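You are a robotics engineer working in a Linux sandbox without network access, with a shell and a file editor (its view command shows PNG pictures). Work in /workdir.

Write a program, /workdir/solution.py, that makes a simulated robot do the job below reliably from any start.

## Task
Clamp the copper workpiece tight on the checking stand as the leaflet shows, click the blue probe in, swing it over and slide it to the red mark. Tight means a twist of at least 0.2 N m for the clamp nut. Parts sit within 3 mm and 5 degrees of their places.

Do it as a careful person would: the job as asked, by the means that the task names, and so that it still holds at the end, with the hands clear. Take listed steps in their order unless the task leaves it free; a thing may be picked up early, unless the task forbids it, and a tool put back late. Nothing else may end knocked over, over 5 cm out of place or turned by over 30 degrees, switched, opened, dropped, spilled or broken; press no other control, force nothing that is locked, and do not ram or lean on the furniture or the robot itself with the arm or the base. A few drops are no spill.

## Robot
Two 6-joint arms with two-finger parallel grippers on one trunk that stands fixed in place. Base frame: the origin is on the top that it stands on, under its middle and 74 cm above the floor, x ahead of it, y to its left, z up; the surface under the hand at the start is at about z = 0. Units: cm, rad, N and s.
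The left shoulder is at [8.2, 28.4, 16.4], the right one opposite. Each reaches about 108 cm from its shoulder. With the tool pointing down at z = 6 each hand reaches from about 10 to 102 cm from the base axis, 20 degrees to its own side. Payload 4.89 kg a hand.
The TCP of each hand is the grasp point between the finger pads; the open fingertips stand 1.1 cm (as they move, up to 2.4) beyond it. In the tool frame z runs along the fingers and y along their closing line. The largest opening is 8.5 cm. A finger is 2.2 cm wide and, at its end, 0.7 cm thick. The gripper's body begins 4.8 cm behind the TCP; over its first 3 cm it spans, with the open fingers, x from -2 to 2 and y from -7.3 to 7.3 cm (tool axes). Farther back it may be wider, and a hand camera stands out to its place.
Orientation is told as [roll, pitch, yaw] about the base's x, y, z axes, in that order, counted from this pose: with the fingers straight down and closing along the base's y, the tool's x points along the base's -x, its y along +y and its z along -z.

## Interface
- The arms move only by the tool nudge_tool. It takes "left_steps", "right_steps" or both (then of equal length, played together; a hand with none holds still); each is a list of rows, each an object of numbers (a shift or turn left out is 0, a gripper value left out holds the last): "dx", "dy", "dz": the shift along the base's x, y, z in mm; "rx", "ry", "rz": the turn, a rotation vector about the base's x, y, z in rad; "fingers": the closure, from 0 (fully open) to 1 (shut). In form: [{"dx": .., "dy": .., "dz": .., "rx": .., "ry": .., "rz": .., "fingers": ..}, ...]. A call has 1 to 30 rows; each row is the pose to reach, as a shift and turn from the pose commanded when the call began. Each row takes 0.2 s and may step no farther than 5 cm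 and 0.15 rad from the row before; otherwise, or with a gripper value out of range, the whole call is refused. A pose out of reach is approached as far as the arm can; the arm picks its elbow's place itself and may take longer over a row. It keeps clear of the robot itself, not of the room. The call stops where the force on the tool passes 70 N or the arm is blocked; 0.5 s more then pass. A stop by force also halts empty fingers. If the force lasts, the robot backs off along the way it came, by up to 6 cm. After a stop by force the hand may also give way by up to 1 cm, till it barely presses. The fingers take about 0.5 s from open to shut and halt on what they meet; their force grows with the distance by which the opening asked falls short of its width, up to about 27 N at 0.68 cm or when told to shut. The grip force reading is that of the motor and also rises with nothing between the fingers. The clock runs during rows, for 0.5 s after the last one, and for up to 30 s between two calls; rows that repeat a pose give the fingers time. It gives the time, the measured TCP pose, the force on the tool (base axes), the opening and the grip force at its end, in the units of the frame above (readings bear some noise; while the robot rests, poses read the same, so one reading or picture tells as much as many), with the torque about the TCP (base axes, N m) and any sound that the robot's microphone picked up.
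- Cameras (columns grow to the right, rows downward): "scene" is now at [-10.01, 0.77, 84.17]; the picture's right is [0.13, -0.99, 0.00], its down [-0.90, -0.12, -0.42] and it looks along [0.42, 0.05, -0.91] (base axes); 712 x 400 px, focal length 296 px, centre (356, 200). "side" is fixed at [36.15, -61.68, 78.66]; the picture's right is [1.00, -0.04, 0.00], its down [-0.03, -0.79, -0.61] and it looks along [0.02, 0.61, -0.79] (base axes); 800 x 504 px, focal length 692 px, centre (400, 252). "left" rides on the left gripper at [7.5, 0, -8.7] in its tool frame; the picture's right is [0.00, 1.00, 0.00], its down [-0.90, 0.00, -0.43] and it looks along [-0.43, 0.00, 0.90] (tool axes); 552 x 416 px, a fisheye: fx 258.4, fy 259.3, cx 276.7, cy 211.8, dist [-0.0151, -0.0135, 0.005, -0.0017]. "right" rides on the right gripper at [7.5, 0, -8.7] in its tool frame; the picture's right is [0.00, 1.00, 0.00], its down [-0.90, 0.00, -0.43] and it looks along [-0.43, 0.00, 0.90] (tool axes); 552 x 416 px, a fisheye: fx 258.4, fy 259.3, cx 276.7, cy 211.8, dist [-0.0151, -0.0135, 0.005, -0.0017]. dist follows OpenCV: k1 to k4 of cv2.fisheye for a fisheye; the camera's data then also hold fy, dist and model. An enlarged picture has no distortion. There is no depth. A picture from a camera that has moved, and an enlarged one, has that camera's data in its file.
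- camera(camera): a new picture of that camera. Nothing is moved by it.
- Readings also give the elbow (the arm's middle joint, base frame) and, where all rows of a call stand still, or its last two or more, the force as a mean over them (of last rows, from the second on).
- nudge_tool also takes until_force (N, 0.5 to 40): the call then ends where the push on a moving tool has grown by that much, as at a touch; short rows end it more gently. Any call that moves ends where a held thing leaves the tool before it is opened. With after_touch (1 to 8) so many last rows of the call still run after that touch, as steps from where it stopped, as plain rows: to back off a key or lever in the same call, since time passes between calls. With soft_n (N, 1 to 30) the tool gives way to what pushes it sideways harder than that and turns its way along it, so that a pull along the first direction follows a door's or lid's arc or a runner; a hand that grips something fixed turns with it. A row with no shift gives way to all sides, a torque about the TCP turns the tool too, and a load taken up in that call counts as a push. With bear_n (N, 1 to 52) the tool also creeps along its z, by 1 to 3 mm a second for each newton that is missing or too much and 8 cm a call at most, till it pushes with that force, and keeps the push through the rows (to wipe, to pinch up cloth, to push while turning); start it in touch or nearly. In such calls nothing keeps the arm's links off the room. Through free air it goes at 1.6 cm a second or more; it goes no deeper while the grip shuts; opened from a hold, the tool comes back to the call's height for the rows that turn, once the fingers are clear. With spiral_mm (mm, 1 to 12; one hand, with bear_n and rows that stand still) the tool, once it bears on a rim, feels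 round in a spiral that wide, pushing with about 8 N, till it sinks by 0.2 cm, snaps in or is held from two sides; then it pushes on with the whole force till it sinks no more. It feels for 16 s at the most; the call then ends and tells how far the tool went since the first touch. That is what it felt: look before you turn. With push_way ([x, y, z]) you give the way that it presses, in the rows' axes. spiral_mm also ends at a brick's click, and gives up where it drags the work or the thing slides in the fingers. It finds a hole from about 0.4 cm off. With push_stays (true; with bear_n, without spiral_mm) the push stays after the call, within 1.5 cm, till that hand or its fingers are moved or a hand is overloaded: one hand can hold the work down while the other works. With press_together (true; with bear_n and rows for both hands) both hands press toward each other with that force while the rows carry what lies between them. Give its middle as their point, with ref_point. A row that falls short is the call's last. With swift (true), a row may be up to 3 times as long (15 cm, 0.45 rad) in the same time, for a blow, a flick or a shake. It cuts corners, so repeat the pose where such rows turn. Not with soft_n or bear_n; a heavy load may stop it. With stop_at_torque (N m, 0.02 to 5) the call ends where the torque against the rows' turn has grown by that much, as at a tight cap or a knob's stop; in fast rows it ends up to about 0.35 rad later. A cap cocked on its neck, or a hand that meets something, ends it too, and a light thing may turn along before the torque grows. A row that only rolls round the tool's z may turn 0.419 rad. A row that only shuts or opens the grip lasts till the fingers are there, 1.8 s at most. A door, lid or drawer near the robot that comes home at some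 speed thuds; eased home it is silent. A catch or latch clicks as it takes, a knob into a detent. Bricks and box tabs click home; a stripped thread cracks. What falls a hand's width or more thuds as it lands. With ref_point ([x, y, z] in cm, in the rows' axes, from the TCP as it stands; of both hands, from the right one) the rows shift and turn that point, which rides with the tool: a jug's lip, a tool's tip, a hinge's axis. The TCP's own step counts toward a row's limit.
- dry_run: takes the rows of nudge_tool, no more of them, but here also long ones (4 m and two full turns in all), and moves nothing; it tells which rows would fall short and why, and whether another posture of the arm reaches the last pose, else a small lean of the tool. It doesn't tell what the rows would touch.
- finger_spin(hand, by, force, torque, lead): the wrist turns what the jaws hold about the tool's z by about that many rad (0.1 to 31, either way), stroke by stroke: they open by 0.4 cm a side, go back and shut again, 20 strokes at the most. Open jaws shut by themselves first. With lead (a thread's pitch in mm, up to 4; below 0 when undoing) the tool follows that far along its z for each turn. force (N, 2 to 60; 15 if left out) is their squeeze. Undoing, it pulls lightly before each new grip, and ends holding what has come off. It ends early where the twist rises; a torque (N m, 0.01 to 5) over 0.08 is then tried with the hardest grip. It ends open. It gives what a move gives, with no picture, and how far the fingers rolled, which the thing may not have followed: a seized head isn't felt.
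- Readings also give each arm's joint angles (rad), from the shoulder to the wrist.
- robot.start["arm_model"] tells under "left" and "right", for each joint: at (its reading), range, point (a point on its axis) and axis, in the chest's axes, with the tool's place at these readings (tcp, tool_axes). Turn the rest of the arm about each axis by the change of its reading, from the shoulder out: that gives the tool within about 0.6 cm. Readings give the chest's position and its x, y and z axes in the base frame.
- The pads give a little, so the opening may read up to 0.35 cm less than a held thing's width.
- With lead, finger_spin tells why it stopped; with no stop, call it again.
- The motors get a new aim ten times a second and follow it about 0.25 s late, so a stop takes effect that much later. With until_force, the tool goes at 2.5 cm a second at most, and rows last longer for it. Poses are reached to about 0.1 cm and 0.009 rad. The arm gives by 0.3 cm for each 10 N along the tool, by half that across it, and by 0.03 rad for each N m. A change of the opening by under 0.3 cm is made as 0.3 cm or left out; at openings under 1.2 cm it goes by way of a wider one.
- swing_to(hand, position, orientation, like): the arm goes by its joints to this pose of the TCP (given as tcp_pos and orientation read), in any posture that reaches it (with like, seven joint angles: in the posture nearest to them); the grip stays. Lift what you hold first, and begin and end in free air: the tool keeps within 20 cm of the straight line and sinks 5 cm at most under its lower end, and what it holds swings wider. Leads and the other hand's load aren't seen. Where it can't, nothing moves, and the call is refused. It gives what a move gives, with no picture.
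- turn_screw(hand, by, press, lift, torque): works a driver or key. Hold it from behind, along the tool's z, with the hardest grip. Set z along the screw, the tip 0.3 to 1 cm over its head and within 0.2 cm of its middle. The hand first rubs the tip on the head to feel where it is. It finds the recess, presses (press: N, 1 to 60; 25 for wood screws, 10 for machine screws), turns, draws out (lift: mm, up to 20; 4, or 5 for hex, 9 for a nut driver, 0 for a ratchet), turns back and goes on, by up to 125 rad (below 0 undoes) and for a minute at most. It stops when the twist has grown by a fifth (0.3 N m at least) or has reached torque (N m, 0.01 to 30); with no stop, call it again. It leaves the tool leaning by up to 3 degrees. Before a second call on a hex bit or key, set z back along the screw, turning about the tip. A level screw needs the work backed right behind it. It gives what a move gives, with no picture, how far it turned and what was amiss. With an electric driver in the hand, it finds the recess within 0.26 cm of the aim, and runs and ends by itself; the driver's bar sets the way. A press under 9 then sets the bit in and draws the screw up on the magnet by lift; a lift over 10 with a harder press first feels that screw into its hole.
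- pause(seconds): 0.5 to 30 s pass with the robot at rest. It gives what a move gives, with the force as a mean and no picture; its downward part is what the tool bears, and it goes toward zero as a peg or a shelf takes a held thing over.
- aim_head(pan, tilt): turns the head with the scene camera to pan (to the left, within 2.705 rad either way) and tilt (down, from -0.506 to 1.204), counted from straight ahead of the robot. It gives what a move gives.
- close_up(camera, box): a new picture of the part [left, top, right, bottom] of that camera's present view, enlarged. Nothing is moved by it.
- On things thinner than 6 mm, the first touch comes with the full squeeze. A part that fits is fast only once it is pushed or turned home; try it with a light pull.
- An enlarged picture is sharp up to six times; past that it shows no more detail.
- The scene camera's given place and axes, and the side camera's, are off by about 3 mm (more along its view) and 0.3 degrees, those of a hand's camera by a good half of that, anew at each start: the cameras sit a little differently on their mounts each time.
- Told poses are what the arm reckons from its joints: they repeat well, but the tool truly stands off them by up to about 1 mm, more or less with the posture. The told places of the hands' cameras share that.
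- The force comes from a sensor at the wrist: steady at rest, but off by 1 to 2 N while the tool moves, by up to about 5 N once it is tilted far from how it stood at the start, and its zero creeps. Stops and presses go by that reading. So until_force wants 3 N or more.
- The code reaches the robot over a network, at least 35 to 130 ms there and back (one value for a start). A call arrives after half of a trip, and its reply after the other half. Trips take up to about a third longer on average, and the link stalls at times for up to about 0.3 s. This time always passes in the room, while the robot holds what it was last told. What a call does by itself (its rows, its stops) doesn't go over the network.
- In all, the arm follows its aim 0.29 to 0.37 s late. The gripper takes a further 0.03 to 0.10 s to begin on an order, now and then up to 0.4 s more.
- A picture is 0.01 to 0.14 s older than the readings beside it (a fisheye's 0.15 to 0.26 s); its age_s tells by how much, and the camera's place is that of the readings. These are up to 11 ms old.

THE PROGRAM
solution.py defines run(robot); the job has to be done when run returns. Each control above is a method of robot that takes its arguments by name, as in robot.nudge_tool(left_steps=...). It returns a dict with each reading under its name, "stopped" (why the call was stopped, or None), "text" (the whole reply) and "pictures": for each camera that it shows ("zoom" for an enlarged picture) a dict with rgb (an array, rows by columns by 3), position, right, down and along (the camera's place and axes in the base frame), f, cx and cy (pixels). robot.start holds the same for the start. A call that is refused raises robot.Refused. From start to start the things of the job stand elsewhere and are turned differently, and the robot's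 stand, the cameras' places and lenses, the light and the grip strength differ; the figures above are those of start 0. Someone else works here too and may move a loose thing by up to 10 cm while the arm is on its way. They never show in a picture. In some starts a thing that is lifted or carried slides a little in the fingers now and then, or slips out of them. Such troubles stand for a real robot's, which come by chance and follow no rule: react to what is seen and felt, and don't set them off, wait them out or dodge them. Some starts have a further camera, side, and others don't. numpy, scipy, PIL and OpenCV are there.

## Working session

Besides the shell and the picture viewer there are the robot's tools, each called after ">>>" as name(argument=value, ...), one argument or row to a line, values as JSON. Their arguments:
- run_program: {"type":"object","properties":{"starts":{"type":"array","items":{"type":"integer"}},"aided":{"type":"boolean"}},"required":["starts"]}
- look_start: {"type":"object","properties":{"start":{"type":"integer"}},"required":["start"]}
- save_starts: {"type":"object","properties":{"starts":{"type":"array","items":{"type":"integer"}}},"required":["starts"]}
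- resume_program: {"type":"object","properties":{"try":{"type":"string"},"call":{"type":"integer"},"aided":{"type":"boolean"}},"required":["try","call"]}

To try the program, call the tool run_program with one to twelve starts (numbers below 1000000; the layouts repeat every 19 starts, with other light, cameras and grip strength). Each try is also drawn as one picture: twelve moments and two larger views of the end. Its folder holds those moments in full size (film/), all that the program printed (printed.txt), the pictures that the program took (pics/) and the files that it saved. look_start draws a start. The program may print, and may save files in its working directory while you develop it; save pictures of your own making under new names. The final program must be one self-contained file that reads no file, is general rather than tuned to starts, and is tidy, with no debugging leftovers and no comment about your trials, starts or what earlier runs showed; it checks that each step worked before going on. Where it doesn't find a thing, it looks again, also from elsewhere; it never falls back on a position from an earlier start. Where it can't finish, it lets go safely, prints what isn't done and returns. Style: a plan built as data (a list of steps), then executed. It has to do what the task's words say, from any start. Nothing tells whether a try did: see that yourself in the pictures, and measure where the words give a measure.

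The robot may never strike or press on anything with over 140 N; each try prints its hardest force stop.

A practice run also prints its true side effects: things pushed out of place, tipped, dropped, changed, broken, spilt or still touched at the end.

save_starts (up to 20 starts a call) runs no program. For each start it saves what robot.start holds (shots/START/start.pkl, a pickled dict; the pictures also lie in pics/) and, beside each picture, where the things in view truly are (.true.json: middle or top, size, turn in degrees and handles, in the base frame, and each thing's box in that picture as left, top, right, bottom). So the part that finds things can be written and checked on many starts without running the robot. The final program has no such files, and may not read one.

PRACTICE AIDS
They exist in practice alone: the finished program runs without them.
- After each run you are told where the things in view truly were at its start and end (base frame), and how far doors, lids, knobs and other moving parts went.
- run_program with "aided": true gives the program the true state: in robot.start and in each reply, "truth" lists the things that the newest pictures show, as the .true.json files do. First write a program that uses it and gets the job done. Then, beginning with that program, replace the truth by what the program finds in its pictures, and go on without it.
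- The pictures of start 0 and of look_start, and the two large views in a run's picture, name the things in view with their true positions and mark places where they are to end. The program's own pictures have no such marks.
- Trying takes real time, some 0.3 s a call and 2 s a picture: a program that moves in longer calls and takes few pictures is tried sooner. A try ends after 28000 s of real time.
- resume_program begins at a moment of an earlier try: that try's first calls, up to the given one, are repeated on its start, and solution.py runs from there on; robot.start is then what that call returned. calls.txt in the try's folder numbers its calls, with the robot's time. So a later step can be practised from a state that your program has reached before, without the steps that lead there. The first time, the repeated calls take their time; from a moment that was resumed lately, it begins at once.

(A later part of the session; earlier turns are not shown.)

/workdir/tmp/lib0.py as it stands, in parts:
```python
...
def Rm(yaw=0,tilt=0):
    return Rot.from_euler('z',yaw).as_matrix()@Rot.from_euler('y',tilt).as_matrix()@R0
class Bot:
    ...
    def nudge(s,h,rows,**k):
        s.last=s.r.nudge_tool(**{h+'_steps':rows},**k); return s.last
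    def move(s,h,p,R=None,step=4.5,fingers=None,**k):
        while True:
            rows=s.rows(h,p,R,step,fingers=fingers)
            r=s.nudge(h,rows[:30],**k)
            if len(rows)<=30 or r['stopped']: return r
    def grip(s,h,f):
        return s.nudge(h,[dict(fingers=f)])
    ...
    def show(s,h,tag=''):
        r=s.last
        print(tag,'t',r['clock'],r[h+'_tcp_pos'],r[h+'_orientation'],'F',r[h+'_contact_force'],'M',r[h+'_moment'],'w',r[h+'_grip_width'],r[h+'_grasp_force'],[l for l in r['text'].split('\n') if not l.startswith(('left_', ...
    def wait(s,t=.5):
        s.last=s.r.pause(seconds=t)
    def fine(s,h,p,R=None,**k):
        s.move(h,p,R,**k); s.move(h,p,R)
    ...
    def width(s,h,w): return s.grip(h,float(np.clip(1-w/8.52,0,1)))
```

>>> resume_program(
  try="010_start0",
  call=129,
  aided=true,
)

```text
start 0: the program ran to its end; ended at 304 s after 83 calls; force stops 0; side effects: clamp nut is still touched; picture: runs/015_start0/film.png
truly, at the start (base frame, cm): locating pin middle [25.7, 2.0, 1.5], turned 126.0 degrees; locating pin middle [15.8, -13.4, 1.5], turned -63.0 degrees; copper test workpiece middle [22.8, -8.9, 0.8], turned -103.0 degrees; clamp washer middle [44.5, 10.5, 2.1], turned -90.0 degrees; clamp nut middle [24.5, 27.4, 0.8], turned -8.0 degrees; gauging probe middle [27.0, -23.0, 6.6], turned -90.0 degrees; probe leaflet middle [57.9, -9.2, 13.3], turned -90.0 degrees; notebook middle [60.0, 35.0, 0.7], turned -84.0 degrees; swing arm middle [42.3, -15.3, 8.0], turned to 80.0 degrees (shut 0.0, open 80.0); probe slide middle [40.9, -16.8, 7.9], slid to 0.0 (shut 0.0, open 4.2)
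truly, at the end (base frame, cm): locating pin middle [33.0, -0.7, 2.1], turned 125.0 degrees; locating pin middle [33.0, -10.3, 2.1], turned -62.0 degrees; copper test workpiece middle [33.0, -5.5, 2.8], turned -90.0 degrees; clamp washer middle [33.0, -3.8, 3.4], turned -91.0 degrees; clamp nut middle [33.0, -3.9, 4.3], turned -147.0 degrees; gauging probe middle [27.0, -23.0, 6.6], turned -90.0 degrees; swing arm middle [42.3, -15.3, 8.0], turned to 80.0 degrees (shut 0.0, open 80.0); probe slide middle [40.9, -16.8, 7.9], slid to 0.0 (shut 0.0, open 4.2); probe leaflet middle [57.9, -9.2, 13.3], turned -90.0 degrees; scrap tray middle [36.0, -45.8, 1.5], turned -90.0 degrees; new element middle [31.0, -57.0, 2.8], turned -90.0 degrees; clogged element middle [41.0, -57.0, 2.8], turned -90.0 degrees; filter leaflet middle [61.9, -72.0, 13.3], turned -90.0 degrees
truly, parts that move: swing arm turns from 0 (shut) to 80 (open) degrees: 80 at the start, 80 to 80 on the way, 80 at the end; probe slide slides from 0 (shut) to 42 (open) mm: 0 at the start, 0 to 0 on the way, 0 at the end
[(4.5, 58.0)]
spin t 251.8 [33.0, -3.88, 6.47] [0.018, 0.006, 3.054] F [-0.4, 1.3, -0.3] M [-0.22, -0.05, 0.01] w 3.88 0.1 ['fingers rolled: 7.505', 'strokes: 3']
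[(4.4, -11.0)]
 t 262.1 [33.01, -3.92, 6.29] [0.002, 0.0, 1.293] F [0.5, 0.7, -0.4] M [-0.13, 0.09, 0.01] w 3.88 0.1 []
[(4.4, -11.0)]
0 [(4.4, -16.0)] 68.7 0.02 | 1 [(4.4, -22.0)] 62.8 0.01 | 2 [(4.4, -28.0)] 57.3 0.04 | 3 [(4.4, -34.0)] 51.5 0.02 | 4 [(4.4, -39.0)] 45.8 0.03 | 5 [(4.4, -45.0)] 40.0 0.01 | 6 [(4.4, -51.0)] 34.3 0.01 | 7 [(4.4, -57.0)] 28.4 0.02 | 8 [(4.4, -62.0)] 22.9 0.02 | 9 [(4.4, -68.0)] 17.0 0.02 | 10 [(4.4, -74.0)] 11.2 0.02 | 11 [(4.4, -79.0)] 5.8 0.02 | 12 [(4.4, -85.0)] 0.0 0.02 | 13 [(4.4, -91.0)] -5.8 0.01 | 14 [(4.4, -97.0)] -11.5 0.02 | 15 [(4.4, -102.0)] -17.3 0.03 | 16 [(4.4, -108.0)] -23.0 0.02 | 17 [(4.4, -114.0)] -28.9 0.01 | 18 [(4.4, -119.0)] -34.3 0.02 | 19 [(4.4, -125.0)] -40.3 0.05 | 20 [(4.3, -131.0)] -46.1 0.07 | 21 [(4.3, -137.0)] -51.7 0.09 | 22 [(4.3, -142.0)] -57.1 0.13 | 23 [(4.3, -144.0)] -62.9 0.17 | 24 [(4.3, -144.0)] -68.7 0.17 | 25 [(4.3, -145.0)] -74.5 0.18 | 26 [(4.3, -145.0)] -80.2 0.13 | 27 [(4.3, -145.0)] -85.8 0.12 | 28 [(4.3, -145.0)] -91.7 0.14 | 29 [(4.3, -146.0)] -97.1 0.16 | 30 [(4.3, -146.0)] -103.2 0.13 | 31 [(4.3, -146.0)] -108.7 0.16 | 32 [(4.3, -146.0)] -114.6 0.18 | 33 [(4.3, -147.0)] -120.2 0.19 | 34 [(4.3, -147.0)] -125.8 0.17 | 35 [(4.3, -147.0)] -131.8 0.12 |
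```

```bash
cd /workdir
cat > tmp/e7.py <<'E'
def run(robot):
    b=Bot(robot); h='left'
    b.wait()
    S=(33.0,-3.9)
    def nut():
        r=b.r.close_up(camera=h,box=[226,220,326,320])
        return [int(t['yaw']) for t in r['truth'] if 'nut' in t['name']]
    for z,sp in [(6.9,.08),(6.6,.08),(6.3,.08),(6.1,.08),(6.1,.02),(6.1,.3),(6.0,.08),(5.9,.08),(5.8,.08),(5.7,.08),(5.7,.3)]:
        b.width(h,3.6)
        b.fine(h,[*S,z],Rm(-2)); b.grip(h,1)
        b.move(h,[*S,z],Rm(-1)); n0=nut()
        b.width(h,3.6); b.fine(h,[*S,z],Rm(-1)); b.grip(h,1); 
        ms=[]
        for k in range(2 if sp<.04 else 1):
            r=b.nudge(h,[dict(rz=-sp*i) for i in range(1,min(30,int(1.25/sp))+1)]); ms.append(r[h+'_moment'][2])
        print(z,sp,n0,nut(),ms,r[h+'_grip_width'],r[h+'_grasp_force'],r[h+'_contact_force'],(r['stopped'] or '')[:50])
E
cat tmp/lib0.py tmp/e7.py > solution.py
```

```text
(no output)
```

>>> resume_program(
  try="010_start0",
  call=133,
  aided=true,
)

```text
start 0: the program ran to its end; ended at 467 s after 134 calls; force stops 0; side effects: clamp washer is still touched; clamp nut is still touched; picture: runs/016_start0/film.png
truly, at the start (base frame, cm): locating pin middle [25.7, 2.0, 1.5], turned 126.0 degrees; locating pin middle [15.8, -13.4, 1.5], turned -63.0 degrees; copper test workpiece middle [22.8, -8.9, 0.8], turned -103.0 degrees; clamp washer middle [44.5, 10.5, 2.1], turned -90.0 degrees; clamp nut middle [24.5, 27.4, 0.8], turned -8.0 degrees; gauging probe middle [27.0, -23.0, 6.6], turned -90.0 degrees; probe leaflet middle [57.9, -9.2, 13.3], turned -90.0 degrees; notebook middle [60.0, 35.0, 0.7], turned -84.0 degrees; swing arm middle [42.3, -15.3, 8.0], turned to 80.0 degrees (shut 0.0, open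 80.0); probe slide middle [40.9, -16.8, 7.9], slid to 0.0 (shut 0.0, open 4.2)
truly, at the end (base frame, cm): locating pin middle [33.0, -0.7, 2.1], turned 125.0 degrees; locating pin middle [33.0, -10.3, 2.1], turned -62.0 degrees; copper test workpiece middle [33.0, -5.5, 2.8], turned -90.0 degrees; clamp washer middle [33.0, -3.9, 3.4], turned -128.0 degrees; clamp nut middle [33.0, -3.9, 4.3], turned -153.0 degrees; gauging probe middle [27.0, -23.0, 6.6], turned -90.0 degrees; swing arm middle [42.3, -15.3, 8.0], turned to 80.0 degrees (shut 0.0, open 80.0); probe slide middle [40.9, -16.8, 7.9], slid to 0.0 (shut 0.0, open 4.2); probe leaflet middle [57.9, -9.2, 13.3], turned -90.0 degrees; scrap tray middle [36.0, -45.8, 1.5], turned -90.0 degrees; new element middle [31.0, -57.0, 2.8], turned -90.0 degrees; clogged element middle [41.0, -57.0, 2.8], turned -90.0 degrees; filter leaflet middle [61.9, -72.0, 13.3], turned -90.0 degrees
truly, parts that move: swing arm turns from 0 (shut) to 80 (open) degrees: 80 at the start, 80 to 80 on the way, 80 at the end; probe slide slides from 0 (shut) to 42 (open) mm: 0 at the start, 0 to 0 on the way, 0 at the end
6.9 0.08 [-148] [-148] [0.17] 2.6 26.2 [-0.7, -0.3, -0.4] 
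6.6 0.08 [-148] [-149] [0.14] 2.6 27.4 [0.4, -0.7, 0.2] 
6.3 0.08 [-148] [-149] [0.17] 2.6 26.8 [2.9, -0.1, -0.8] 
6.1 0.08 [-148] [-149] [0.08] 2.6 27.1 [0.6, 0.5, -1.8] 
6.1 0.02 [-116] [-146] [0.05, 0.14] 2.6 26.3 [0.2, 0.3, -0.3] 
6.1 0.3 [-111] [-146] [0.09] 2.6 27.3 [1.2, -1.1, -1.4] 
6.0 0.08 [-100] [-145] [0.11] 2.6 26.7 [0.7, 1.0, -0.3] 
5.9 0.08 [-88] [-144] [0.11] 2.56 27.0 [0.5, 0.2, -0.5] 
5.8 0.08 [-89] [-150] [0.16] 2.6 26.7 [-2.1, 1.7, -0.2] 
5.7 0.08 [-97] [-157] [0.16] 2.56 27.1 [-3.7, 0.7, 1.3] 
5.7 0.3 [-108] [-153] [0.18] 2.56 26.9 [0.7, 2.2, 2.5]
```

```bash
cd /workdir; cat > tmp/e7.py <<'E'
def run(robot):
    b=Bot(robot); h='left'
    b.wait()
    S=(33.0,-3.9)
    def nut():
        r=b.r.close_up(camera=h,box=[226,220,326,320])
        return [int(t['yaw']) for t in r['truth'] if 'nut' in t['name']]
    z=6.3
    for sp,th in [(.01,.2),(.01,.25),(.01,.3),(.02,.2),(.02,.24),(.02,.28),(.02,.32),(.05,.2),(.05,.25),(.05,.3)]:
        b.width(h,3.6); b.fine(h,[*S,z],Rm(-1)); b.grip(h,1); b.wait(); m0=b.last[h+'_moment'][2]
        r=b.nudge(h,[{}]*2+[dict(rz=-sp*i) for i in range(1,21)],stop_at_torque=th)
        print(sp,th,nut(),m0,r[h+'_moment'][2],(r['stopped'] or '')[:30])
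    # pull up: slip force
    b.width(h,3.6); b.fine(h,[*S,6.1],Rm(-1.5)); b.grip(h,1); b.wait()
    for i in range(5):
        r=b.nudge(h,[dict(dz=1),dict(dz=2)]); print('pull',r[h+'_tcp_pos'][2],r[h+'_contact_force'])
    # press on top
    b.width(h,3.6); b.move(h,[*S,8.2]); b.width(h,1.3); b.fine(h,[*S,7.8],Rm(-1)); b.move(h,[*S,7],step=.1,until_force=4); b.show(h)
    for F in (20,30,40):
        b.nudge(h,[{}]*8,bear_n=F)
        r=b.nudge(h,[dict(rz=-.04*i) for i in range(1,13)],bear_n=F); print('top',F,nut(),r[h+'_moment'],r[h+'_contact_force'],r[h+'_tcp_pos'],r['stopped'])
    b.move(h,[*S,10])
E
cat tmp/lib0.py tmp/e7.py > solution.py
```

```text
(no output)
```

>>> resume_program(
  try="010_start0",
  call=133,
  aided=true,
)

```text
start 0: the program ran to its end; ended at 459 s after 97 calls; force stops 0; side effects: none; picture: runs/017_start0/film.png
truly, at the start (base frame, cm): locating pin middle [25.7, 2.0, 1.5], turned 126.0 degrees; locating pin middle [15.8, -13.4, 1.5], turned -63.0 degrees; copper test workpiece middle [22.8, -8.9, 0.8], turned -103.0 degrees; clamp washer middle [44.5, 10.5, 2.1], turned -90.0 degrees; clamp nut middle [24.5, 27.4, 0.8], turned -8.0 degrees; gauging probe middle [27.0, -23.0, 6.6], turned -90.0 degrees; probe leaflet middle [57.9, -9.2, 13.3], turned -90.0 degrees; notebook middle [60.0, 35.0, 0.7], turned -84.0 degrees; swing arm middle [42.3, -15.3, 8.0], turned to 80.0 degrees (shut 0.0, open 80.0); probe slide middle [40.9, -16.8, 7.9], slid to 0.0 (shut 0.0, open 4.2)
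truly, at the end (base frame, cm): locating pin middle [33.0, -0.7, 2.1], turned 125.0 degrees; locating pin middle [33.0, -10.3, 2.1], turned -62.0 degrees; copper test workpiece middle [33.0, -5.5, 2.8], turned -90.0 degrees; clamp washer middle [33.0, -3.8, 3.4], turned -92.0 degrees; clamp nut middle [33.0, -3.9, 4.3], turned -156.0 degrees; gauging probe middle [27.0, -23.0, 6.6], turned -90.0 degrees; swing arm middle [42.3, -15.3, 8.0], turned to 80.0 degrees (shut 0.0, open 80.0); probe slide middle [40.9, -16.8, 7.9], slid to 0.0 (shut 0.0, open 4.2); probe leaflet middle [57.9, -9.2, 13.3], turned -90.0 degrees; scrap tray middle [36.0, -45.8, 1.5], turned -90.0 degrees; new element middle [31.0, -57.0, 2.8], turned -90.0 degrees; clogged element middle [41.0, -57.0, 2.8], turned -90.0 degrees; filter leaflet middle [61.9, -72.0, 13.3], turned -90.0 degrees
truly, parts that move: swing arm turns from 0 (shut) to 80 (open) degrees: 80 at the start, 80 to 80 on the way, 80 at the end; probe slide slides from 0 (shut) to 42 (open) mm: 0 at the start, 0 to 0 on the way, 0 at the end
0.01 0.2 [-150] 0.01 -0.05 stopped in row 22 (left hand):
0.01 0.25 [-151] 0.01 0.14 
0.01 0.3 [-151] 0.04 0.17 
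0.02 0.2 [-151] 0.03 -0.16 stopped in row 5 (left hand): 
0.02 0.24 [-152] 0.0 0.19 
0.02 0.28 [-153] -0.04 0.19 
0.02 0.32 [-154] 0.01 0.13 
0.05 0.2 [-155] -0.04 0.15 
0.05 0.25 [-155] 0.02 0.14 
0.05 0.3 [-156] 0.03 0.13 
pull 6.1 [1.1, -0.6, -7.3]
pull 6.1 [1.2, -0.3, -12.2]
pull 6.1 [2.9, -1.2, -18.4]
pull 6.1 [3.2, -2.7, -23.5]
pull 7.13 [0.5, 1.0, -16.2]
 t 442.0 [32.96, -3.88, 7.5] [0.0, 0.003, -1.002] F [0.0, 0.4, 0.4] M [-0.06, 0.01, 0.01] w 1.32 0.0 ["stopped in row 6 (left hand): the force on the tool changed by as much as was asked; the commanded pose now lies on the row's line, as far along as the tool got"]
top 20 [-156] [-0.04, 0.12, 0.07] [0.2, 1.1, 18.5] [33.14, -4.04, 7.5] None
top 30 [-156] [0.07, 0.42, 0.29] [-7.8, -3.3, 30.7] [32.96, -4.26, 7.5] None
top 40 [-156] [-0.04, 0.05, 0.02] [0.4, 0.0, 1.6] [32.87, -4.28, 7.49] stopped in row 10 (left hand): the held thing left the tool; the commanded pose is now the measured one
```

```bash
cd /workdir; cat > tmp/e7.py <<'E'
def run(robot):
    b=Bot(robot); h='left'
    b.wait()
    S=(33.0,-3.9)
    def nut():
        r=b.r.close_up(camera=h,box=[226,220,326,320])
        return [int(t['yaw']) for t in r['truth'] if 'nut' in t['name']]
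    b.last=robot.finger_spin(hand=h,by=9.1,force=15,torque=.3,lead=1.25); print(nut())
    b.move(h,[*S,6.4],Rm(-2.4)); b.move(h,[*S,6.4],Rm(-1.2))
    z=6.2
    for th in [.06,.08,.1,.12,.14,.16,.18,.2,.22]:
        b.width(h,3.6); b.fine(h,[*S,z],Rm(-1)); b.grip(h,1); b.wait(); m0=b.last[h+'_moment'][2]
        r=b.nudge(h,[{}]*2+[dict(rz=-.012*i) for i in range(1,29)],stop_at_torque=th)
        print(th,nut(),m0,r[h+'_moment'][2],r[h+'_orientation'][2],(r['stopped'] or '')[:30])
    for th in [.25,.3,.3,.4]:
        b.last=robot.finger_spin(hand=h,by=3,force=60,torque=th,lead=1.25); b.show(h,th); print(nut())
E
cat tmp/lib0.py tmp/e7.py > solution.py
```

```text
(no output)
```

>>> resume_program(
  try="010_start0",
  call=129,
  aided=true,
)

```text
start 0: the program ran to its end; ended at 443 s after 76 calls; force stops 0; side effects: none; picture: runs/018_start0/film.png
truly, at the start (base frame, cm): locating pin middle [25.7, 2.0, 1.5], turned 126.0 degrees; locating pin middle [15.8, -13.4, 1.5], turned -63.0 degrees; copper test workpiece middle [22.8, -8.9, 0.8], turned -103.0 degrees; clamp washer middle [44.5, 10.5, 2.1], turned -90.0 degrees; clamp nut middle [24.5, 27.4, 0.8], turned -8.0 degrees; gauging probe middle [27.0, -23.0, 6.6], turned -90.0 degrees; probe leaflet middle [57.9, -9.2, 13.3], turned -90.0 degrees; notebook middle [60.0, 35.0, 0.7], turned -84.0 degrees; swing arm middle [42.3, -15.3, 8.0], turned to 80.0 degrees (shut 0.0, open 80.0); probe slide middle [40.9, -16.8, 7.9], slid to 0.0 (shut 0.0, open 4.2)
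truly, at the end (base frame, cm): locating pin middle [33.0, -0.7, 2.1], turned 125.0 degrees; locating pin middle [33.0, -10.3, 2.1], turned -62.0 degrees; copper test workpiece middle [33.0, -5.5, 2.8], turned -90.0 degrees; clamp washer middle [33.0, -3.8, 3.4], turned -92.0 degrees; clamp nut middle [33.0, -3.9, 4.3], turned -152.0 degrees; gauging probe middle [27.0, -23.0, 6.6], turned -90.0 degrees; swing arm middle [42.3, -15.3, 8.0], turned to 80.0 degrees (shut 0.0, open 80.0); probe slide middle [40.9, -16.8, 7.9], slid to 0.0 (shut 0.0, open 4.2); probe leaflet middle [57.9, -9.2, 13.3], turned -90.0 degrees; scrap tray middle [36.0, -45.8, 1.5], turned -90.0 degrees; new element middle [31.0, -57.0, 2.8], turned -90.0 degrees; clogged element middle [41.0, -57.0, 2.8], turned -90.0 degrees; filter leaflet middle [61.9, -72.0, 13.3], turned -90.0 degrees
truly, parts that move: swing arm turns from 0 (shut) to 80 (open) degrees: 80 at the start, 80 to 80 on the way, 80 at the end; probe slide slides from 0 (shut) to 42 (open) mm: 0 at the start, 0 to 0 on the way, 0 at the end
[-102]
0.06 [-122] -0.02 0.05 -1.337 
0.08 [-133] -0.03 0.02 -1.208 stopped in row 20 (left hand):
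0.1 [-137] 0.01 -0.04 -1.073 stopped in row 10 (left hand):
0.12 [-140] 0.0 -0.09 -1.062 stopped in row 9 (left hand): 
0.14 [-141] -0.05 -0.14 -1.018 stopped in row 5 (left hand): 
0.16 [-141] 0.01 -0.08 -1.009 stopped in row 5 (left hand): 
0.18 [-142] -0.02 -0.11 -1.021 stopped in row 5 (left hand): 
0.2 [-142] -0.02 0.04 -1.033 stopped in row 6 (left hand): 
0.22 [-146] -0.03 0.13 -1.33 
0.25 t 369.1 [33.03, -3.88, 6.15] [0.007, -0.002, -2.243] F [0.1, 0.4, -0.4] M [-0.08, 0.02, -0.01] w 3.88 0.0 ['fingers rolled: 3.002', 'strokes: 3']
[-148]
0.3 t 389.0 [33.06, -3.91, 6.14] [0.001, 0.011, -3.142] F [0.4, 0.7, -0.7] M [-0.13, 0.07, 0.0] w 3.96 0.0 ['fingers rolled: 3.002', 'strokes: 2']
[-149]
0.3 t 416.6 [32.99, -3.92, 5.96] [0.004, 0.011, -2.999] F [-0.3, 0.8, -0.6] M [-0.12, -0.03, 0.0] w 3.88 0.0 ['fingers rolled: 3.002', 'strokes: 3']
[-151]
0.4 t 442.5 [33.09, -3.89, 6.0] [0.007, 0.005, -2.855] F [0.1, 0.8, -0.3] M [-0.12, 0.02, 0.0] w 3.84 0.1 ['fingers rolled: 3.002', 'strokes: 3']
[-152]
```

```bash
cd /workdir
cat > tmp/e7.py <<'E'
def run(robot):
    b=Bot(robot); h='left'
    b.wait()
    S=np.array((33.0,-3.9))
    def nut(full=False):
        r=b.r.close_up(camera=h,box=[226,220,326,320])
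        return [t if full else int(t['yaw']) for t in r['truth'] if 'nut' in t['name']]
    b.last=robot.finger_spin(hand=h,by=9.1,force=15,torque=.3,lead=1.25); print(nut(True))
    b.move(h,[*S,6.4],Rm(-2.4)); b.move(h,[*S,8],Rm(-np.pi/2)); b.width(h,8.6)
    for k in range(3):
        P=np.array([33-4.26+1.3+.3,-3.9+.7,4.9])
        b.fine(h,P+[0,0,0],Rm(-np.pi/2)); b.wait(); b.show(h)
        b.nudge(h,[dict(dx=-2*i) for i in range(1,5)]); b.show(h)
        for i in range(9):
            r=b.nudge(h,[dict(dy=-1.5)]*3); print(nut(),r[h+'_tcp_pos'],r[h+'_contact_force'],r[h+'_moment'][2],r[h+'_grip_width'])
        b.nudge(h,[dict(dx=4),dict(dx=8)])
E
cat tmp/lib0.py tmp/e7.py | sed 's/226,220,326,320/150,150,400,400/' > solution.py
```

```text
(no output)
```

>>> resume_program(
  try="010_start0",
  call=129,
  aided=true,
)

```text
start 0: the program ran to its end; ended at 318 s after 75 calls; force stops 0; side effects: none; picture: runs/019_start0/film.png
truly, at the start (base frame, cm): locating pin middle [25.7, 2.0, 1.5], turned 126.0 degrees; locating pin middle [15.8, -13.4, 1.5], turned -63.0 degrees; copper test workpiece middle [22.8, -8.9, 0.8], turned -103.0 degrees; clamp washer middle [44.5, 10.5, 2.1], turned -90.0 degrees; clamp nut middle [24.5, 27.4, 0.8], turned -8.0 degrees; gauging probe middle [27.0, -23.0, 6.6], turned -90.0 degrees; probe leaflet middle [57.9, -9.2, 13.3], turned -90.0 degrees; notebook middle [60.0, 35.0, 0.7], turned -84.0 degrees; swing arm middle [42.3, -15.3, 8.0], turned to 80.0 degrees (shut 0.0, open 80.0); probe slide middle [40.9, -16.8, 7.9], slid to 0.0 (shut 0.0, open 4.2)
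truly, at the end (base frame, cm): locating pin middle [33.0, -0.7, 2.1], turned 125.0 degrees; locating pin middle [33.0, -10.3, 2.1], turned -62.0 degrees; copper test workpiece middle [33.0, -5.5, 2.8], turned -90.0 degrees; clamp washer middle [33.0, -3.8, 3.4], turned -91.0 degrees; clamp nut middle [33.0, -3.9, 4.3], turned -138.0 degrees; gauging probe middle [27.0, -23.0, 6.6], turned -90.0 degrees; swing arm middle [42.3, -15.3, 8.0], turned to 80.0 degrees (shut 0.0, open 80.0); probe slide middle [40.9, -16.8, 7.9], slid to 0.0 (shut 0.0, open 4.2); probe leaflet middle [57.9, -9.2, 13.3], turned -90.0 degrees; scrap tray middle [36.0, -45.8, 1.5], turned -90.0 degrees; new element middle [31.0, -57.0, 2.8], turned -90.0 degrees; clogged element middle [41.0, -57.0, 2.8], turned -90.0 degrees; filter leaflet middle [61.9, -72.0, 13.3], turned -90.0 degrees
truly, parts that move: swing arm turns from 0 (shut) to 80 (open) degrees: 80 at the start, 80 to 80 on the way, 80 at the end; probe slide slides from 0 (shut) to 42 (open) mm: 0 at the start, 0 to 0 on the way, 0 at the end
[{'name': 'clamp nut', 'centre': [33.0, -3.9, 4.4], 'size': [2.6, 2.6, 1.5], 'yaw': -103.0, 'tilt': 0, 'foot_top_z': [3.6, 5.1]}]
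 t 269.7 [30.35, -3.14, 4.89] [-0.002, 0.002, -1.564] F [0.7, 0.7, -0.3] M [-0.11, 0.1, 0.01] w 8.48 0.1 []
 t 271.1 [30.0, -3.19, 4.89] [0.003, 0.002, -1.562] F [13.4, -0.9, -3.4] M [-0.07, 0.17, 0.04] w 8.56 1.5 []
[-105] [29.98, -3.27, 4.9] [16.4, 3.8, -3.0] 0.21 8.56
[-109] [29.98, -3.35, 4.89] [16.1, 3.4, -3.0] 0.2 8.56
[-119] [29.99, -3.57, 4.88] [16.0, 2.6, -2.9] 0.14 8.56
[-122] [29.97, -3.65, 4.9] [16.5, 2.6, -3.1] 0.15 8.56
[-126] [29.97, -3.76, 4.86] [15.8, 5.7, -2.7] 0.23 8.56
[-132] [29.99, -3.87, 4.87] [15.3, 6.8, -2.6] 0.26 8.56
[-133] [29.99, -4.03, 4.9] [14.7, 5.9, -2.4] 0.2 8.56
[-133] [29.98, -4.21, 4.94] [13.9, 6.6, -2.1] 0.18 8.56
[-133] [30.0, -4.29, 4.94] [14.0, 7.0, -2.4] 0.22 8.56
 t 286.6 [30.27, -3.14, 4.97] [-0.002, 0.002, -1.572] F [0.9, 0.7, -0.7] M [-0.12, 0.14, 0.0] w 8.48 0.1 []
 t 288.0 [29.98, -3.19, 4.93] [0.003, 0.002, -1.567] F [16.5, -0.5, -3.7] M [-0.1, 0.17, 0.06] w 8.56 1.7 []
[-133] [29.97, -3.23, 4.93] [16.1, 5.4, -2.4] 0.28 8.56
[-134] [29.98, -3.3, 4.92] [15.6, 7.2, -1.6] 0.35 8.56
[-134] [29.98, -3.44, 4.98] [15.1, 7.3, -1.1] 0.33 8.56
[-134] [29.97, -3.61, 4.97] [15.1, 7.3, -0.6] 0.31 8.56
[-135] [29.99, -3.66, 4.99] [15.5, 8.8, -0.7] 0.36 8.56
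[-135] [29.99, -3.82, 4.98] [15.2, 8.4, 0.9] 0.32 8.56
[-135] [29.99, -4.01, 5.01] [14.0, 7.6, 0.8] 0.27 8.56
[-136] [29.99, -4.17, 5.01] [14.1, 7.6, 0.8] 0.25 8.56
[-136] [29.98, -4.33, 5.02] [13.7, 7.7, -0.8] 0.23 8.56
 t 303.6 [30.36, -3.23, 4.9] [-0.002, 0.002, -1.572] F [0.7, 0.3, -0.6] M [-0.06, 0.1, 0.0] w 8.48 0.0 []
 t 305.1 [29.98, -3.24, 4.89] [0.002, 0.002, -1.569] F [16.8, -2.0, -6.0] M [0.04, 0.19, 0.03] w 8.56 1.4 []
[-136] [29.97, -3.27, 4.88] [16.2, 1.6, -3.5] 0.18 8.56
[-136] [29.99, -3.31, 4.91] [15.7, 4.9, -1.9] 0.31 8.56
[-136] [29.97, -3.44, 4.92] [14.7, 6.6, -2.0] 0.33 8.56
[-136] [29.98, -3.57, 4.95] [15.0, 7.2, -1.7] 0.35 8.56
[-137] [30.0, -3.73, 4.97] [15.0, 7.8, -0.9] 0.32 8.56
[-137] [30.0, -3.89, 4.99] [14.9, 7.3, -1.8] 0.29 8.56
[-137] [29.98, -4.07, 5.03] [13.7, 7.2, -0.4] 0.22 8.56
[-137] [29.97, -4.15, 5.0] [13.8, 7.5, -0.2] 0.24 8.56
[-138] [30.0, -4.4, 4.99] [12.6, 7.4, -0.2] 0.18 8.56
```

```bash
cd /workdir; head -12 runs/019_start0/printed.txt | cut -c1-220
```

```text
[{'name': 'clamp nut', 'centre': [33.0, -3.9, 4.4], 'size': [2.6, 2.6, 1.5], 'yaw': -103.0, 'tilt': 0, 'foot_top_z': [3.6, 5.1]}]
 t 269.7 [30.35, -3.14, 4.89] [-0.002, 0.002, -1.564] F [0.7, 0.7, -0.3] M [-0.11, 0.1, 0.01] w 8.48 0.1 []
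 t 271.1 [30.0, -3.19, 4.89] [0.003, 0.002, -1.562] F [13.4, -0.9, -3.4] M [-0.07, 0.17, 0.04] w 8.56 1.5 []
[-105] [29.98, -3.27, 4.9] [16.4, 3.8, -3.0] 0.21 8.56
[-109] [29.98, -3.35, 4.89] [16.1, 3.4, -3.0] 0.2 8.56
[-119] [29.99, -3.57, 4.88] [16.0, 2.6, -2.9] 0.14 8.56
[-122] [29.97, -3.65, 4.9] [16.5, 2.6, -3.1] 0.15 8.56
[-126] [29.97, -3.76, 4.86] [15.8, 5.7, -2.7] 0.23 8.56
[-132] [29.99, -3.87, 4.87] [15.3, 6.8, -2.6] 0.26 8.56
[-133] [29.99, -4.03, 4.9] [14.7, 5.9, -2.4] 0.2 8.56
[-133] [29.98, -4.21, 4.94] [13.9, 6.6, -2.1] 0.18 8.56
[-133] [30.0, -4.29, 4.94] [14.0, 7.0, -2.4] 0.22 8.56
```

```bash
cd /workdir
cat > tmp/e7.py <<'E'
def run(robot):
    b=Bot(robot); h='left'
    b.wait()
    S=(33.0,-3.9)
    def nut():
        r=b.r.close_up(camera=h,box=[226,220,326,320])
        return [int(t['yaw']) for t in r['truth'] if 'nut' in t['name']]
    b.move(h,[*S,8.2])
    for w,F in ((1.8,20),(1.8,30),(1.8,40),(1.3,40),(1.8,50)):
        b.width(h,w); b.fine(h,[*S,7.8],Rm(-1)); b.move(h,[*S,7],step=.1,until_force=4); b.wait(); f0=b.last[h+'_contact_force']; m0=b.last[h+'_moment']
        b.nudge(h,[dict(dz=-F*.3*i/5) for i in range(1,6)]+[dict(dz=-F*.3)]*2); b.show(h,'pressed')
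        for k in range(4):
            r=b.nudge(h,[dict(rz=-.03*i) for i in range(1,6)]); print('  top',w,F,nut(),r[h+'_moment'],r[h+'_contact_force'],r[h+'_tcp_pos'],r[h+'_grip_width'],(r['stopped'] or '')[:60])
        b.nudge(h,[dict(dz=(F*.3+5)*i/4) for i in range(1,5)])
    b.move(h,[*S,10])
E
cat tmp/lib0.py tmp/e7.py > solution.py
```

```text
(no output)
```

>>> resume_program(
  try="010_start0",
  call=133,
  aided=true,
)

```text
start 0: the program ran to its end; ended at 385 s after 78 calls; force stops 0; side effects: none; picture: runs/020_start0/film.png
truly, at the start (base frame, cm): locating pin middle [25.7, 2.0, 1.5], turned 126.0 degrees; locating pin middle [15.8, -13.4, 1.5], turned -63.0 degrees; copper test workpiece middle [22.8, -8.9, 0.8], turned -103.0 degrees; clamp washer middle [44.5, 10.5, 2.1], turned -90.0 degrees; clamp nut middle [24.5, 27.4, 0.8], turned -8.0 degrees; gauging probe middle [27.0, -23.0, 6.6], turned -90.0 degrees; probe leaflet middle [57.9, -9.2, 13.3], turned -90.0 degrees; notebook middle [60.0, 35.0, 0.7], turned -84.0 degrees; swing arm middle [42.3, -15.3, 8.0], turned to 80.0 degrees (shut 0.0, open 80.0); probe slide middle [40.9, -16.8, 7.9], slid to 0.0 (shut 0.0, open 4.2)
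truly, at the end (base frame, cm): locating pin middle [33.0, -0.7, 2.1], turned 125.0 degrees; locating pin middle [33.0, -10.3, 2.1], turned -62.0 degrees; copper test workpiece middle [33.0, -5.5, 2.8], turned -90.0 degrees; clamp washer middle [33.0, -3.8, 3.4], turned -91.0 degrees; clamp nut middle [33.0, -3.9, 4.3], turned -149.0 degrees; gauging probe middle [27.0, -23.0, 6.6], turned -90.0 degrees; swing arm middle [42.3, -15.3, 8.0], turned to 80.0 degrees (shut 0.0, open 80.0); probe slide middle [40.9, -16.8, 7.9], slid to 0.0 (shut 0.0, open 4.2); probe leaflet middle [57.9, -9.2, 13.3], turned -90.0 degrees; scrap tray middle [36.0, -45.8, 1.5], turned -90.0 degrees; new element middle [31.0, -57.0, 2.8], turned -90.0 degrees; clogged element middle [41.0, -57.0, 2.8], turned -90.0 degrees; filter leaflet middle [61.9, -72.0, 13.3], turned -90.0 degrees
truly, parts that move: swing arm turns from 0 (shut) to 80 (open) degrees: 80 at the start, 80 to 80 on the way, 80 at the end; probe slide slides from 0 (shut) to 42 (open) mm: 0 at the start, 0 to 0 on the way, 0 at the end
pressed t 310.7 [33.03, -3.91, 7.48] [-0.003, 0.003, -1.0] F [-2.4, 3.6, 15.1] M [0.07, 0.12, 0.06] w 1.8 0.1 []
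  top 1.8 20 [-149] [-0.12, 0.01, 0.05] [-0.1, 0.2, 14.0] [33.08, -4.01, 7.47] 1.8 
  top 1.8 20 [-149] [-0.22, 0.13, 0.08] [-2.0, -2.4, 13.4] [33.1, -4.06, 7.46] 1.84 
  top 1.8 20 [-149] [-0.16, 0.07, 0.09] [0.2, -2.3, 12.8] [33.08, -4.05, 7.48] 1.8 
  top 1.8 20 [-149] [-0.21, 0.15, 0.09] [-2.3, -2.3, 13.3] [33.06, -4.06, 7.48] 1.8 
pressed t 327.1 [33.03, -3.92, 7.47] [0.0, 0.0, -1.005] F [-3.5, 5.8, 22.6] M [-0.03, 0.34, -0.03] w 1.84 1.4 []
  top 1.8 30 [-149] [-0.1, 0.22, 0.14] [-0.8, 2.9, 21.6] [33.1, -4.02, 7.46] 1.84 
  top 1.8 30 [-149] [-0.21, 0.2, 0.16] [-3.4, -1.6, 20.3] [33.1, -4.12, 7.48] 1.92 
  top 1.8 30 [-149] [-0.15, 0.26, 0.15] [-3.1, -5.5, 20.6] [33.09, -4.13, 7.49] 1.88 
  top 1.8 30 [-149] [-0.19, 0.31, 0.18] [-3.0, -4.5, 20.5] [33.07, -4.15, 7.49] 1.88 
pressed t 343.2 [32.99, -3.9, 7.46] [-0.002, 0.0, -0.994] F [-5.6, 7.6, 30.2] M [0.06, 0.22, 0.01] w 1.88 2.1 []
  top 1.8 40 [-149] [-0.09, 0.17, 0.19] [-3.4, 4.0, 28.9] [33.06, -3.99, 7.46] 1.92 
  top 1.8 40 [-149] [-0.15, 0.16, 0.21] [-2.1, 0.0, 28.3] [33.02, -4.09, 7.45] 1.88 
  top 1.8 40 [-149] [-0.16, 0.26, 0.19] [-4.0, -3.3, 28.2] [33.03, -4.12, 7.45] 1.96 
  top 1.8 40 [-149] [-0.13, 0.26, 0.21] [-4.1, -4.0, 27.8] [33.03, -4.18, 7.46] 1.92 
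pressed t 359.6 [33.05, -3.89, 7.49] [-0.005, 0.0, -0.995] F [-5.6, 7.5, 29.8] M [0.11, 0.18, 0.04] w 1.36 1.4 []
  top 1.3 40 [-149] [0.05, 0.18, 0.13] [-1.8, 3.8, 28.8] [33.08, -4.0, 7.5] 1.32 
  top 1.3 40 [-149] [-0.07, 0.17, 0.24] [-2.4, 1.5, 28.3] [33.13, -4.05, 7.5] 1.32 
  top 1.3 40 [-149] [-0.12, 0.14, 0.21] [-1.8, -2.5, 27.9] [33.11, -4.12, 7.49] 1.36 
  top 1.3 40 [-149] [-0.08, 0.21, 0.24] [-4.5, -2.2, 28.8] [33.09, -4.14, 7.48] 1.4 
pressed t 376.6 [33.03, -3.88, 7.45] [-0.002, 0.002, -1.0] F [-6.5, 9.6, 37.7] M [0.14, 0.28, 0.04] w 1.92 3.3 []
  top 1.8 50 [-149] [-0.03, 0.36, 0.2] [-3.8, 5.1, 35.6] [33.09, -4.04, 7.46] 1.92 
  top 1.8 50 [-149] [-0.12, 0.42, 0.22] [-2.1, -2.7, 34.2] [33.13, -4.17, 7.47] 1.92 
  top 1.8 50 [-149] [-0.04, 0.26, 0.24] [-2.8, -6.0, 34.0] [33.07, -4.26, 7.46] 1.96 
  top 1.8 50 [-149] [-0.17, 0.46, 0.29] [-5.4, -8.9, 34.0] [33.1, -4.35, 7.47] 1.92
```

```bash
cd /workdir
cat > tmp/e7.py <<'E'
def run(robot):
    b=Bot(robot); h='left'
    b.wait()
    S=np.array((33.0,-3.9))
    def nut(full=False):
        r=b.r.close_up(camera=h,box=[150,150,400,400])
        return [t if full else int(t['yaw']) for t in r['truth'] if 'nut' in t['name']]
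    b.move(h,[*S,8],Rm(-np.pi/2)); b.width(h,8.6)
    for F in (30,40,50):
        P=np.array([33-4.26+1.3+.3,-3.9+.5,4.9])
        b.fine(h,P+[0,0,0],Rm(-np.pi/2)); b.wait()
        b.nudge(h,[dict(dx=-(3.5+.28*F)*i/5) for i in range(1,6)]); b.show(h,F)
        for i in range(6):
            r=b.nudge(h,[dict(dy=-1.25),dict(dy=-2.5),dict(dy=-2.5),dict(dy=-2.5)]); print(nut(),r[h+'_tcp_pos'],r[h+'_contact_force'],r[h+'_grip_width'],r['stopped'])
        b.nudge(h,[dict(dx=(3.5+.28*F)*i/3,dy=i) for i in (1,2,3)])
E
cat tmp/lib0.py tmp/e7.py > solution.py
```

```text
(no output)
```

>>> resume_program(
  try="010_start0",
  call=133,
  aided=true,
)

```text
start 0: the program ran to its end; ended at 349 s after 54 calls; force stops 0; side effects: none; picture: runs/021_start0/film.png
truly, at the start (base frame, cm): locating pin middle [25.7, 2.0, 1.5], turned 126.0 degrees; locating pin middle [15.8, -13.4, 1.5], turned -63.0 degrees; copper test workpiece middle [22.8, -8.9, 0.8], turned -103.0 degrees; clamp washer middle [44.5, 10.5, 2.1], turned -90.0 degrees; clamp nut middle [24.5, 27.4, 0.8], turned -8.0 degrees; gauging probe middle [27.0, -23.0, 6.6], turned -90.0 degrees; probe leaflet middle [57.9, -9.2, 13.3], turned -90.0 degrees; notebook middle [60.0, 35.0, 0.7], turned -84.0 degrees; swing arm middle [42.3, -15.3, 8.0], turned to 80.0 degrees (shut 0.0, open 80.0); probe slide middle [40.9, -16.8, 7.9], slid to 0.0 (shut 0.0, open 4.2)
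truly, at the end (base frame, cm): locating pin middle [33.0, -0.7, 2.1], turned 125.0 degrees; locating pin middle [33.0, -10.3, 2.1], turned -62.0 degrees; copper test workpiece middle [33.0, -5.5, 2.8], turned -90.0 degrees; clamp washer middle [33.0, -3.8, 3.4], turned -91.0 degrees; clamp nut middle [33.0, -3.9, 4.3], turned -151.0 degrees; gauging probe middle [27.0, -23.0, 6.6], turned -90.0 degrees; swing arm middle [42.3, -15.3, 8.0], turned to 80.0 degrees (shut 0.0, open 80.0); probe slide middle [40.9, -16.8, 7.9], slid to 0.0 (shut 0.0, open 4.2); probe leaflet middle [57.9, -9.2, 13.3], turned -90.0 degrees; scrap tray middle [36.0, -45.8, 1.5], turned -90.0 degrees; new element middle [31.0, -57.0, 2.8], turned -90.0 degrees; clogged element middle [41.0, -57.0, 2.8], turned -90.0 degrees; filter leaflet middle [61.9, -72.0, 13.3], turned -90.0 degrees
truly, parts that move: swing arm turns from 0 (shut) to 80 (open) degrees: 80 at the start, 80 to 80 on the way, 80 at the end; probe slide slides from 0 (shut) to 42 (open) mm: 0 at the start, 0 to 0 on the way, 0 at the end
30 t 309.6 [29.98, -3.45, 4.91] [0.007, 0.0, -1.564] F [24.9, -0.2, -6.0] M [0.02, 0.08, 0.1] w 8.56 0.5 []
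[-149] [29.98, -3.49, 4.9] [24.5, 6.1, -4.5] 8.56 None
[-149] [29.95, -3.57, 4.93] [23.4, 11.1, -3.0] 8.56 None
[-149] [29.97, -3.8, 4.95] [25.2, 12.2, -3.2] 8.56 None
[-149] [29.97, -4.07, 5.0] [24.9, 12.1, -2.6] 8.56 None
[-149] [29.98, -4.38, 5.03] [23.6, 11.6, -1.1] 8.56 None
[-149] [29.97, -4.61, 5.05] [24.1, 12.0, -1.0] 8.56 None
40 t 324.2 [29.95, -3.38, 4.91] [0.012, 0.002, -1.567] F [32.0, 0.9, -6.9] M [-0.05, 0.24, 0.15] w 8.56 0.5 []
[-149] [29.94, -3.42, 4.89] [34.4, 8.0, -5.5] 8.56 None
[-149] [29.96, -3.46, 4.9] [33.2, 14.6, -3.7] 8.56 None
[-149] [29.96, -3.7, 4.95] [32.7, 15.4, -3.1] 8.56 None
[-150] [29.94, -3.95, 4.98] [31.2, 14.8, -1.3] 8.56 None
[-150] [29.97, -4.21, 4.97] [29.9, 14.3, -0.7] 8.56 None
[-150] [29.97, -4.46, 5.0] [30.6, 14.5, -0.4] 8.56 None
50 t 338.7 [29.95, -3.35, 4.88] [0.012, 0.0, -1.564] F [45.2, -0.2, -8.2] M [-0.1, 0.21, 0.15] w 8.56 1.0 []
[-150] [29.95, -3.39, 4.89] [45.0, 5.6, -9.1] 8.56 None
[-150] [29.94, -3.46, 4.88] [42.9, 15.3, -7.2] 8.56 None
[-150] [29.95, -3.61, 4.91] [42.2, 18.5, -5.2] 8.56 None
[-150] [29.96, -3.75, 4.92] [43.6, 19.9, -4.2] 8.56 None
[-151] [29.93, -4.02, 4.96] [43.1, 19.6, -3.4] 8.56 None
[-151] [29.96, -4.28, 5.02] [43.1, 18.8, -4.0] 8.56 None
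```

```bash
cd /workdir
cat > tmp/e7.py <<'E'
def run(robot):
    b=Bot(robot)
    r=robot.nudge_tool(left_steps=[dict(fingers=1)],right_steps=[dict(fingers=1)])
    r=robot.pause(seconds=1)
    print('GRIP',r['left_grasp_force'],r['right_grasp_force'],list(robot.start['pictures']))
E
cat tmp/lib0.py tmp/e7.py > solution.py
```

```text
(no output)
```

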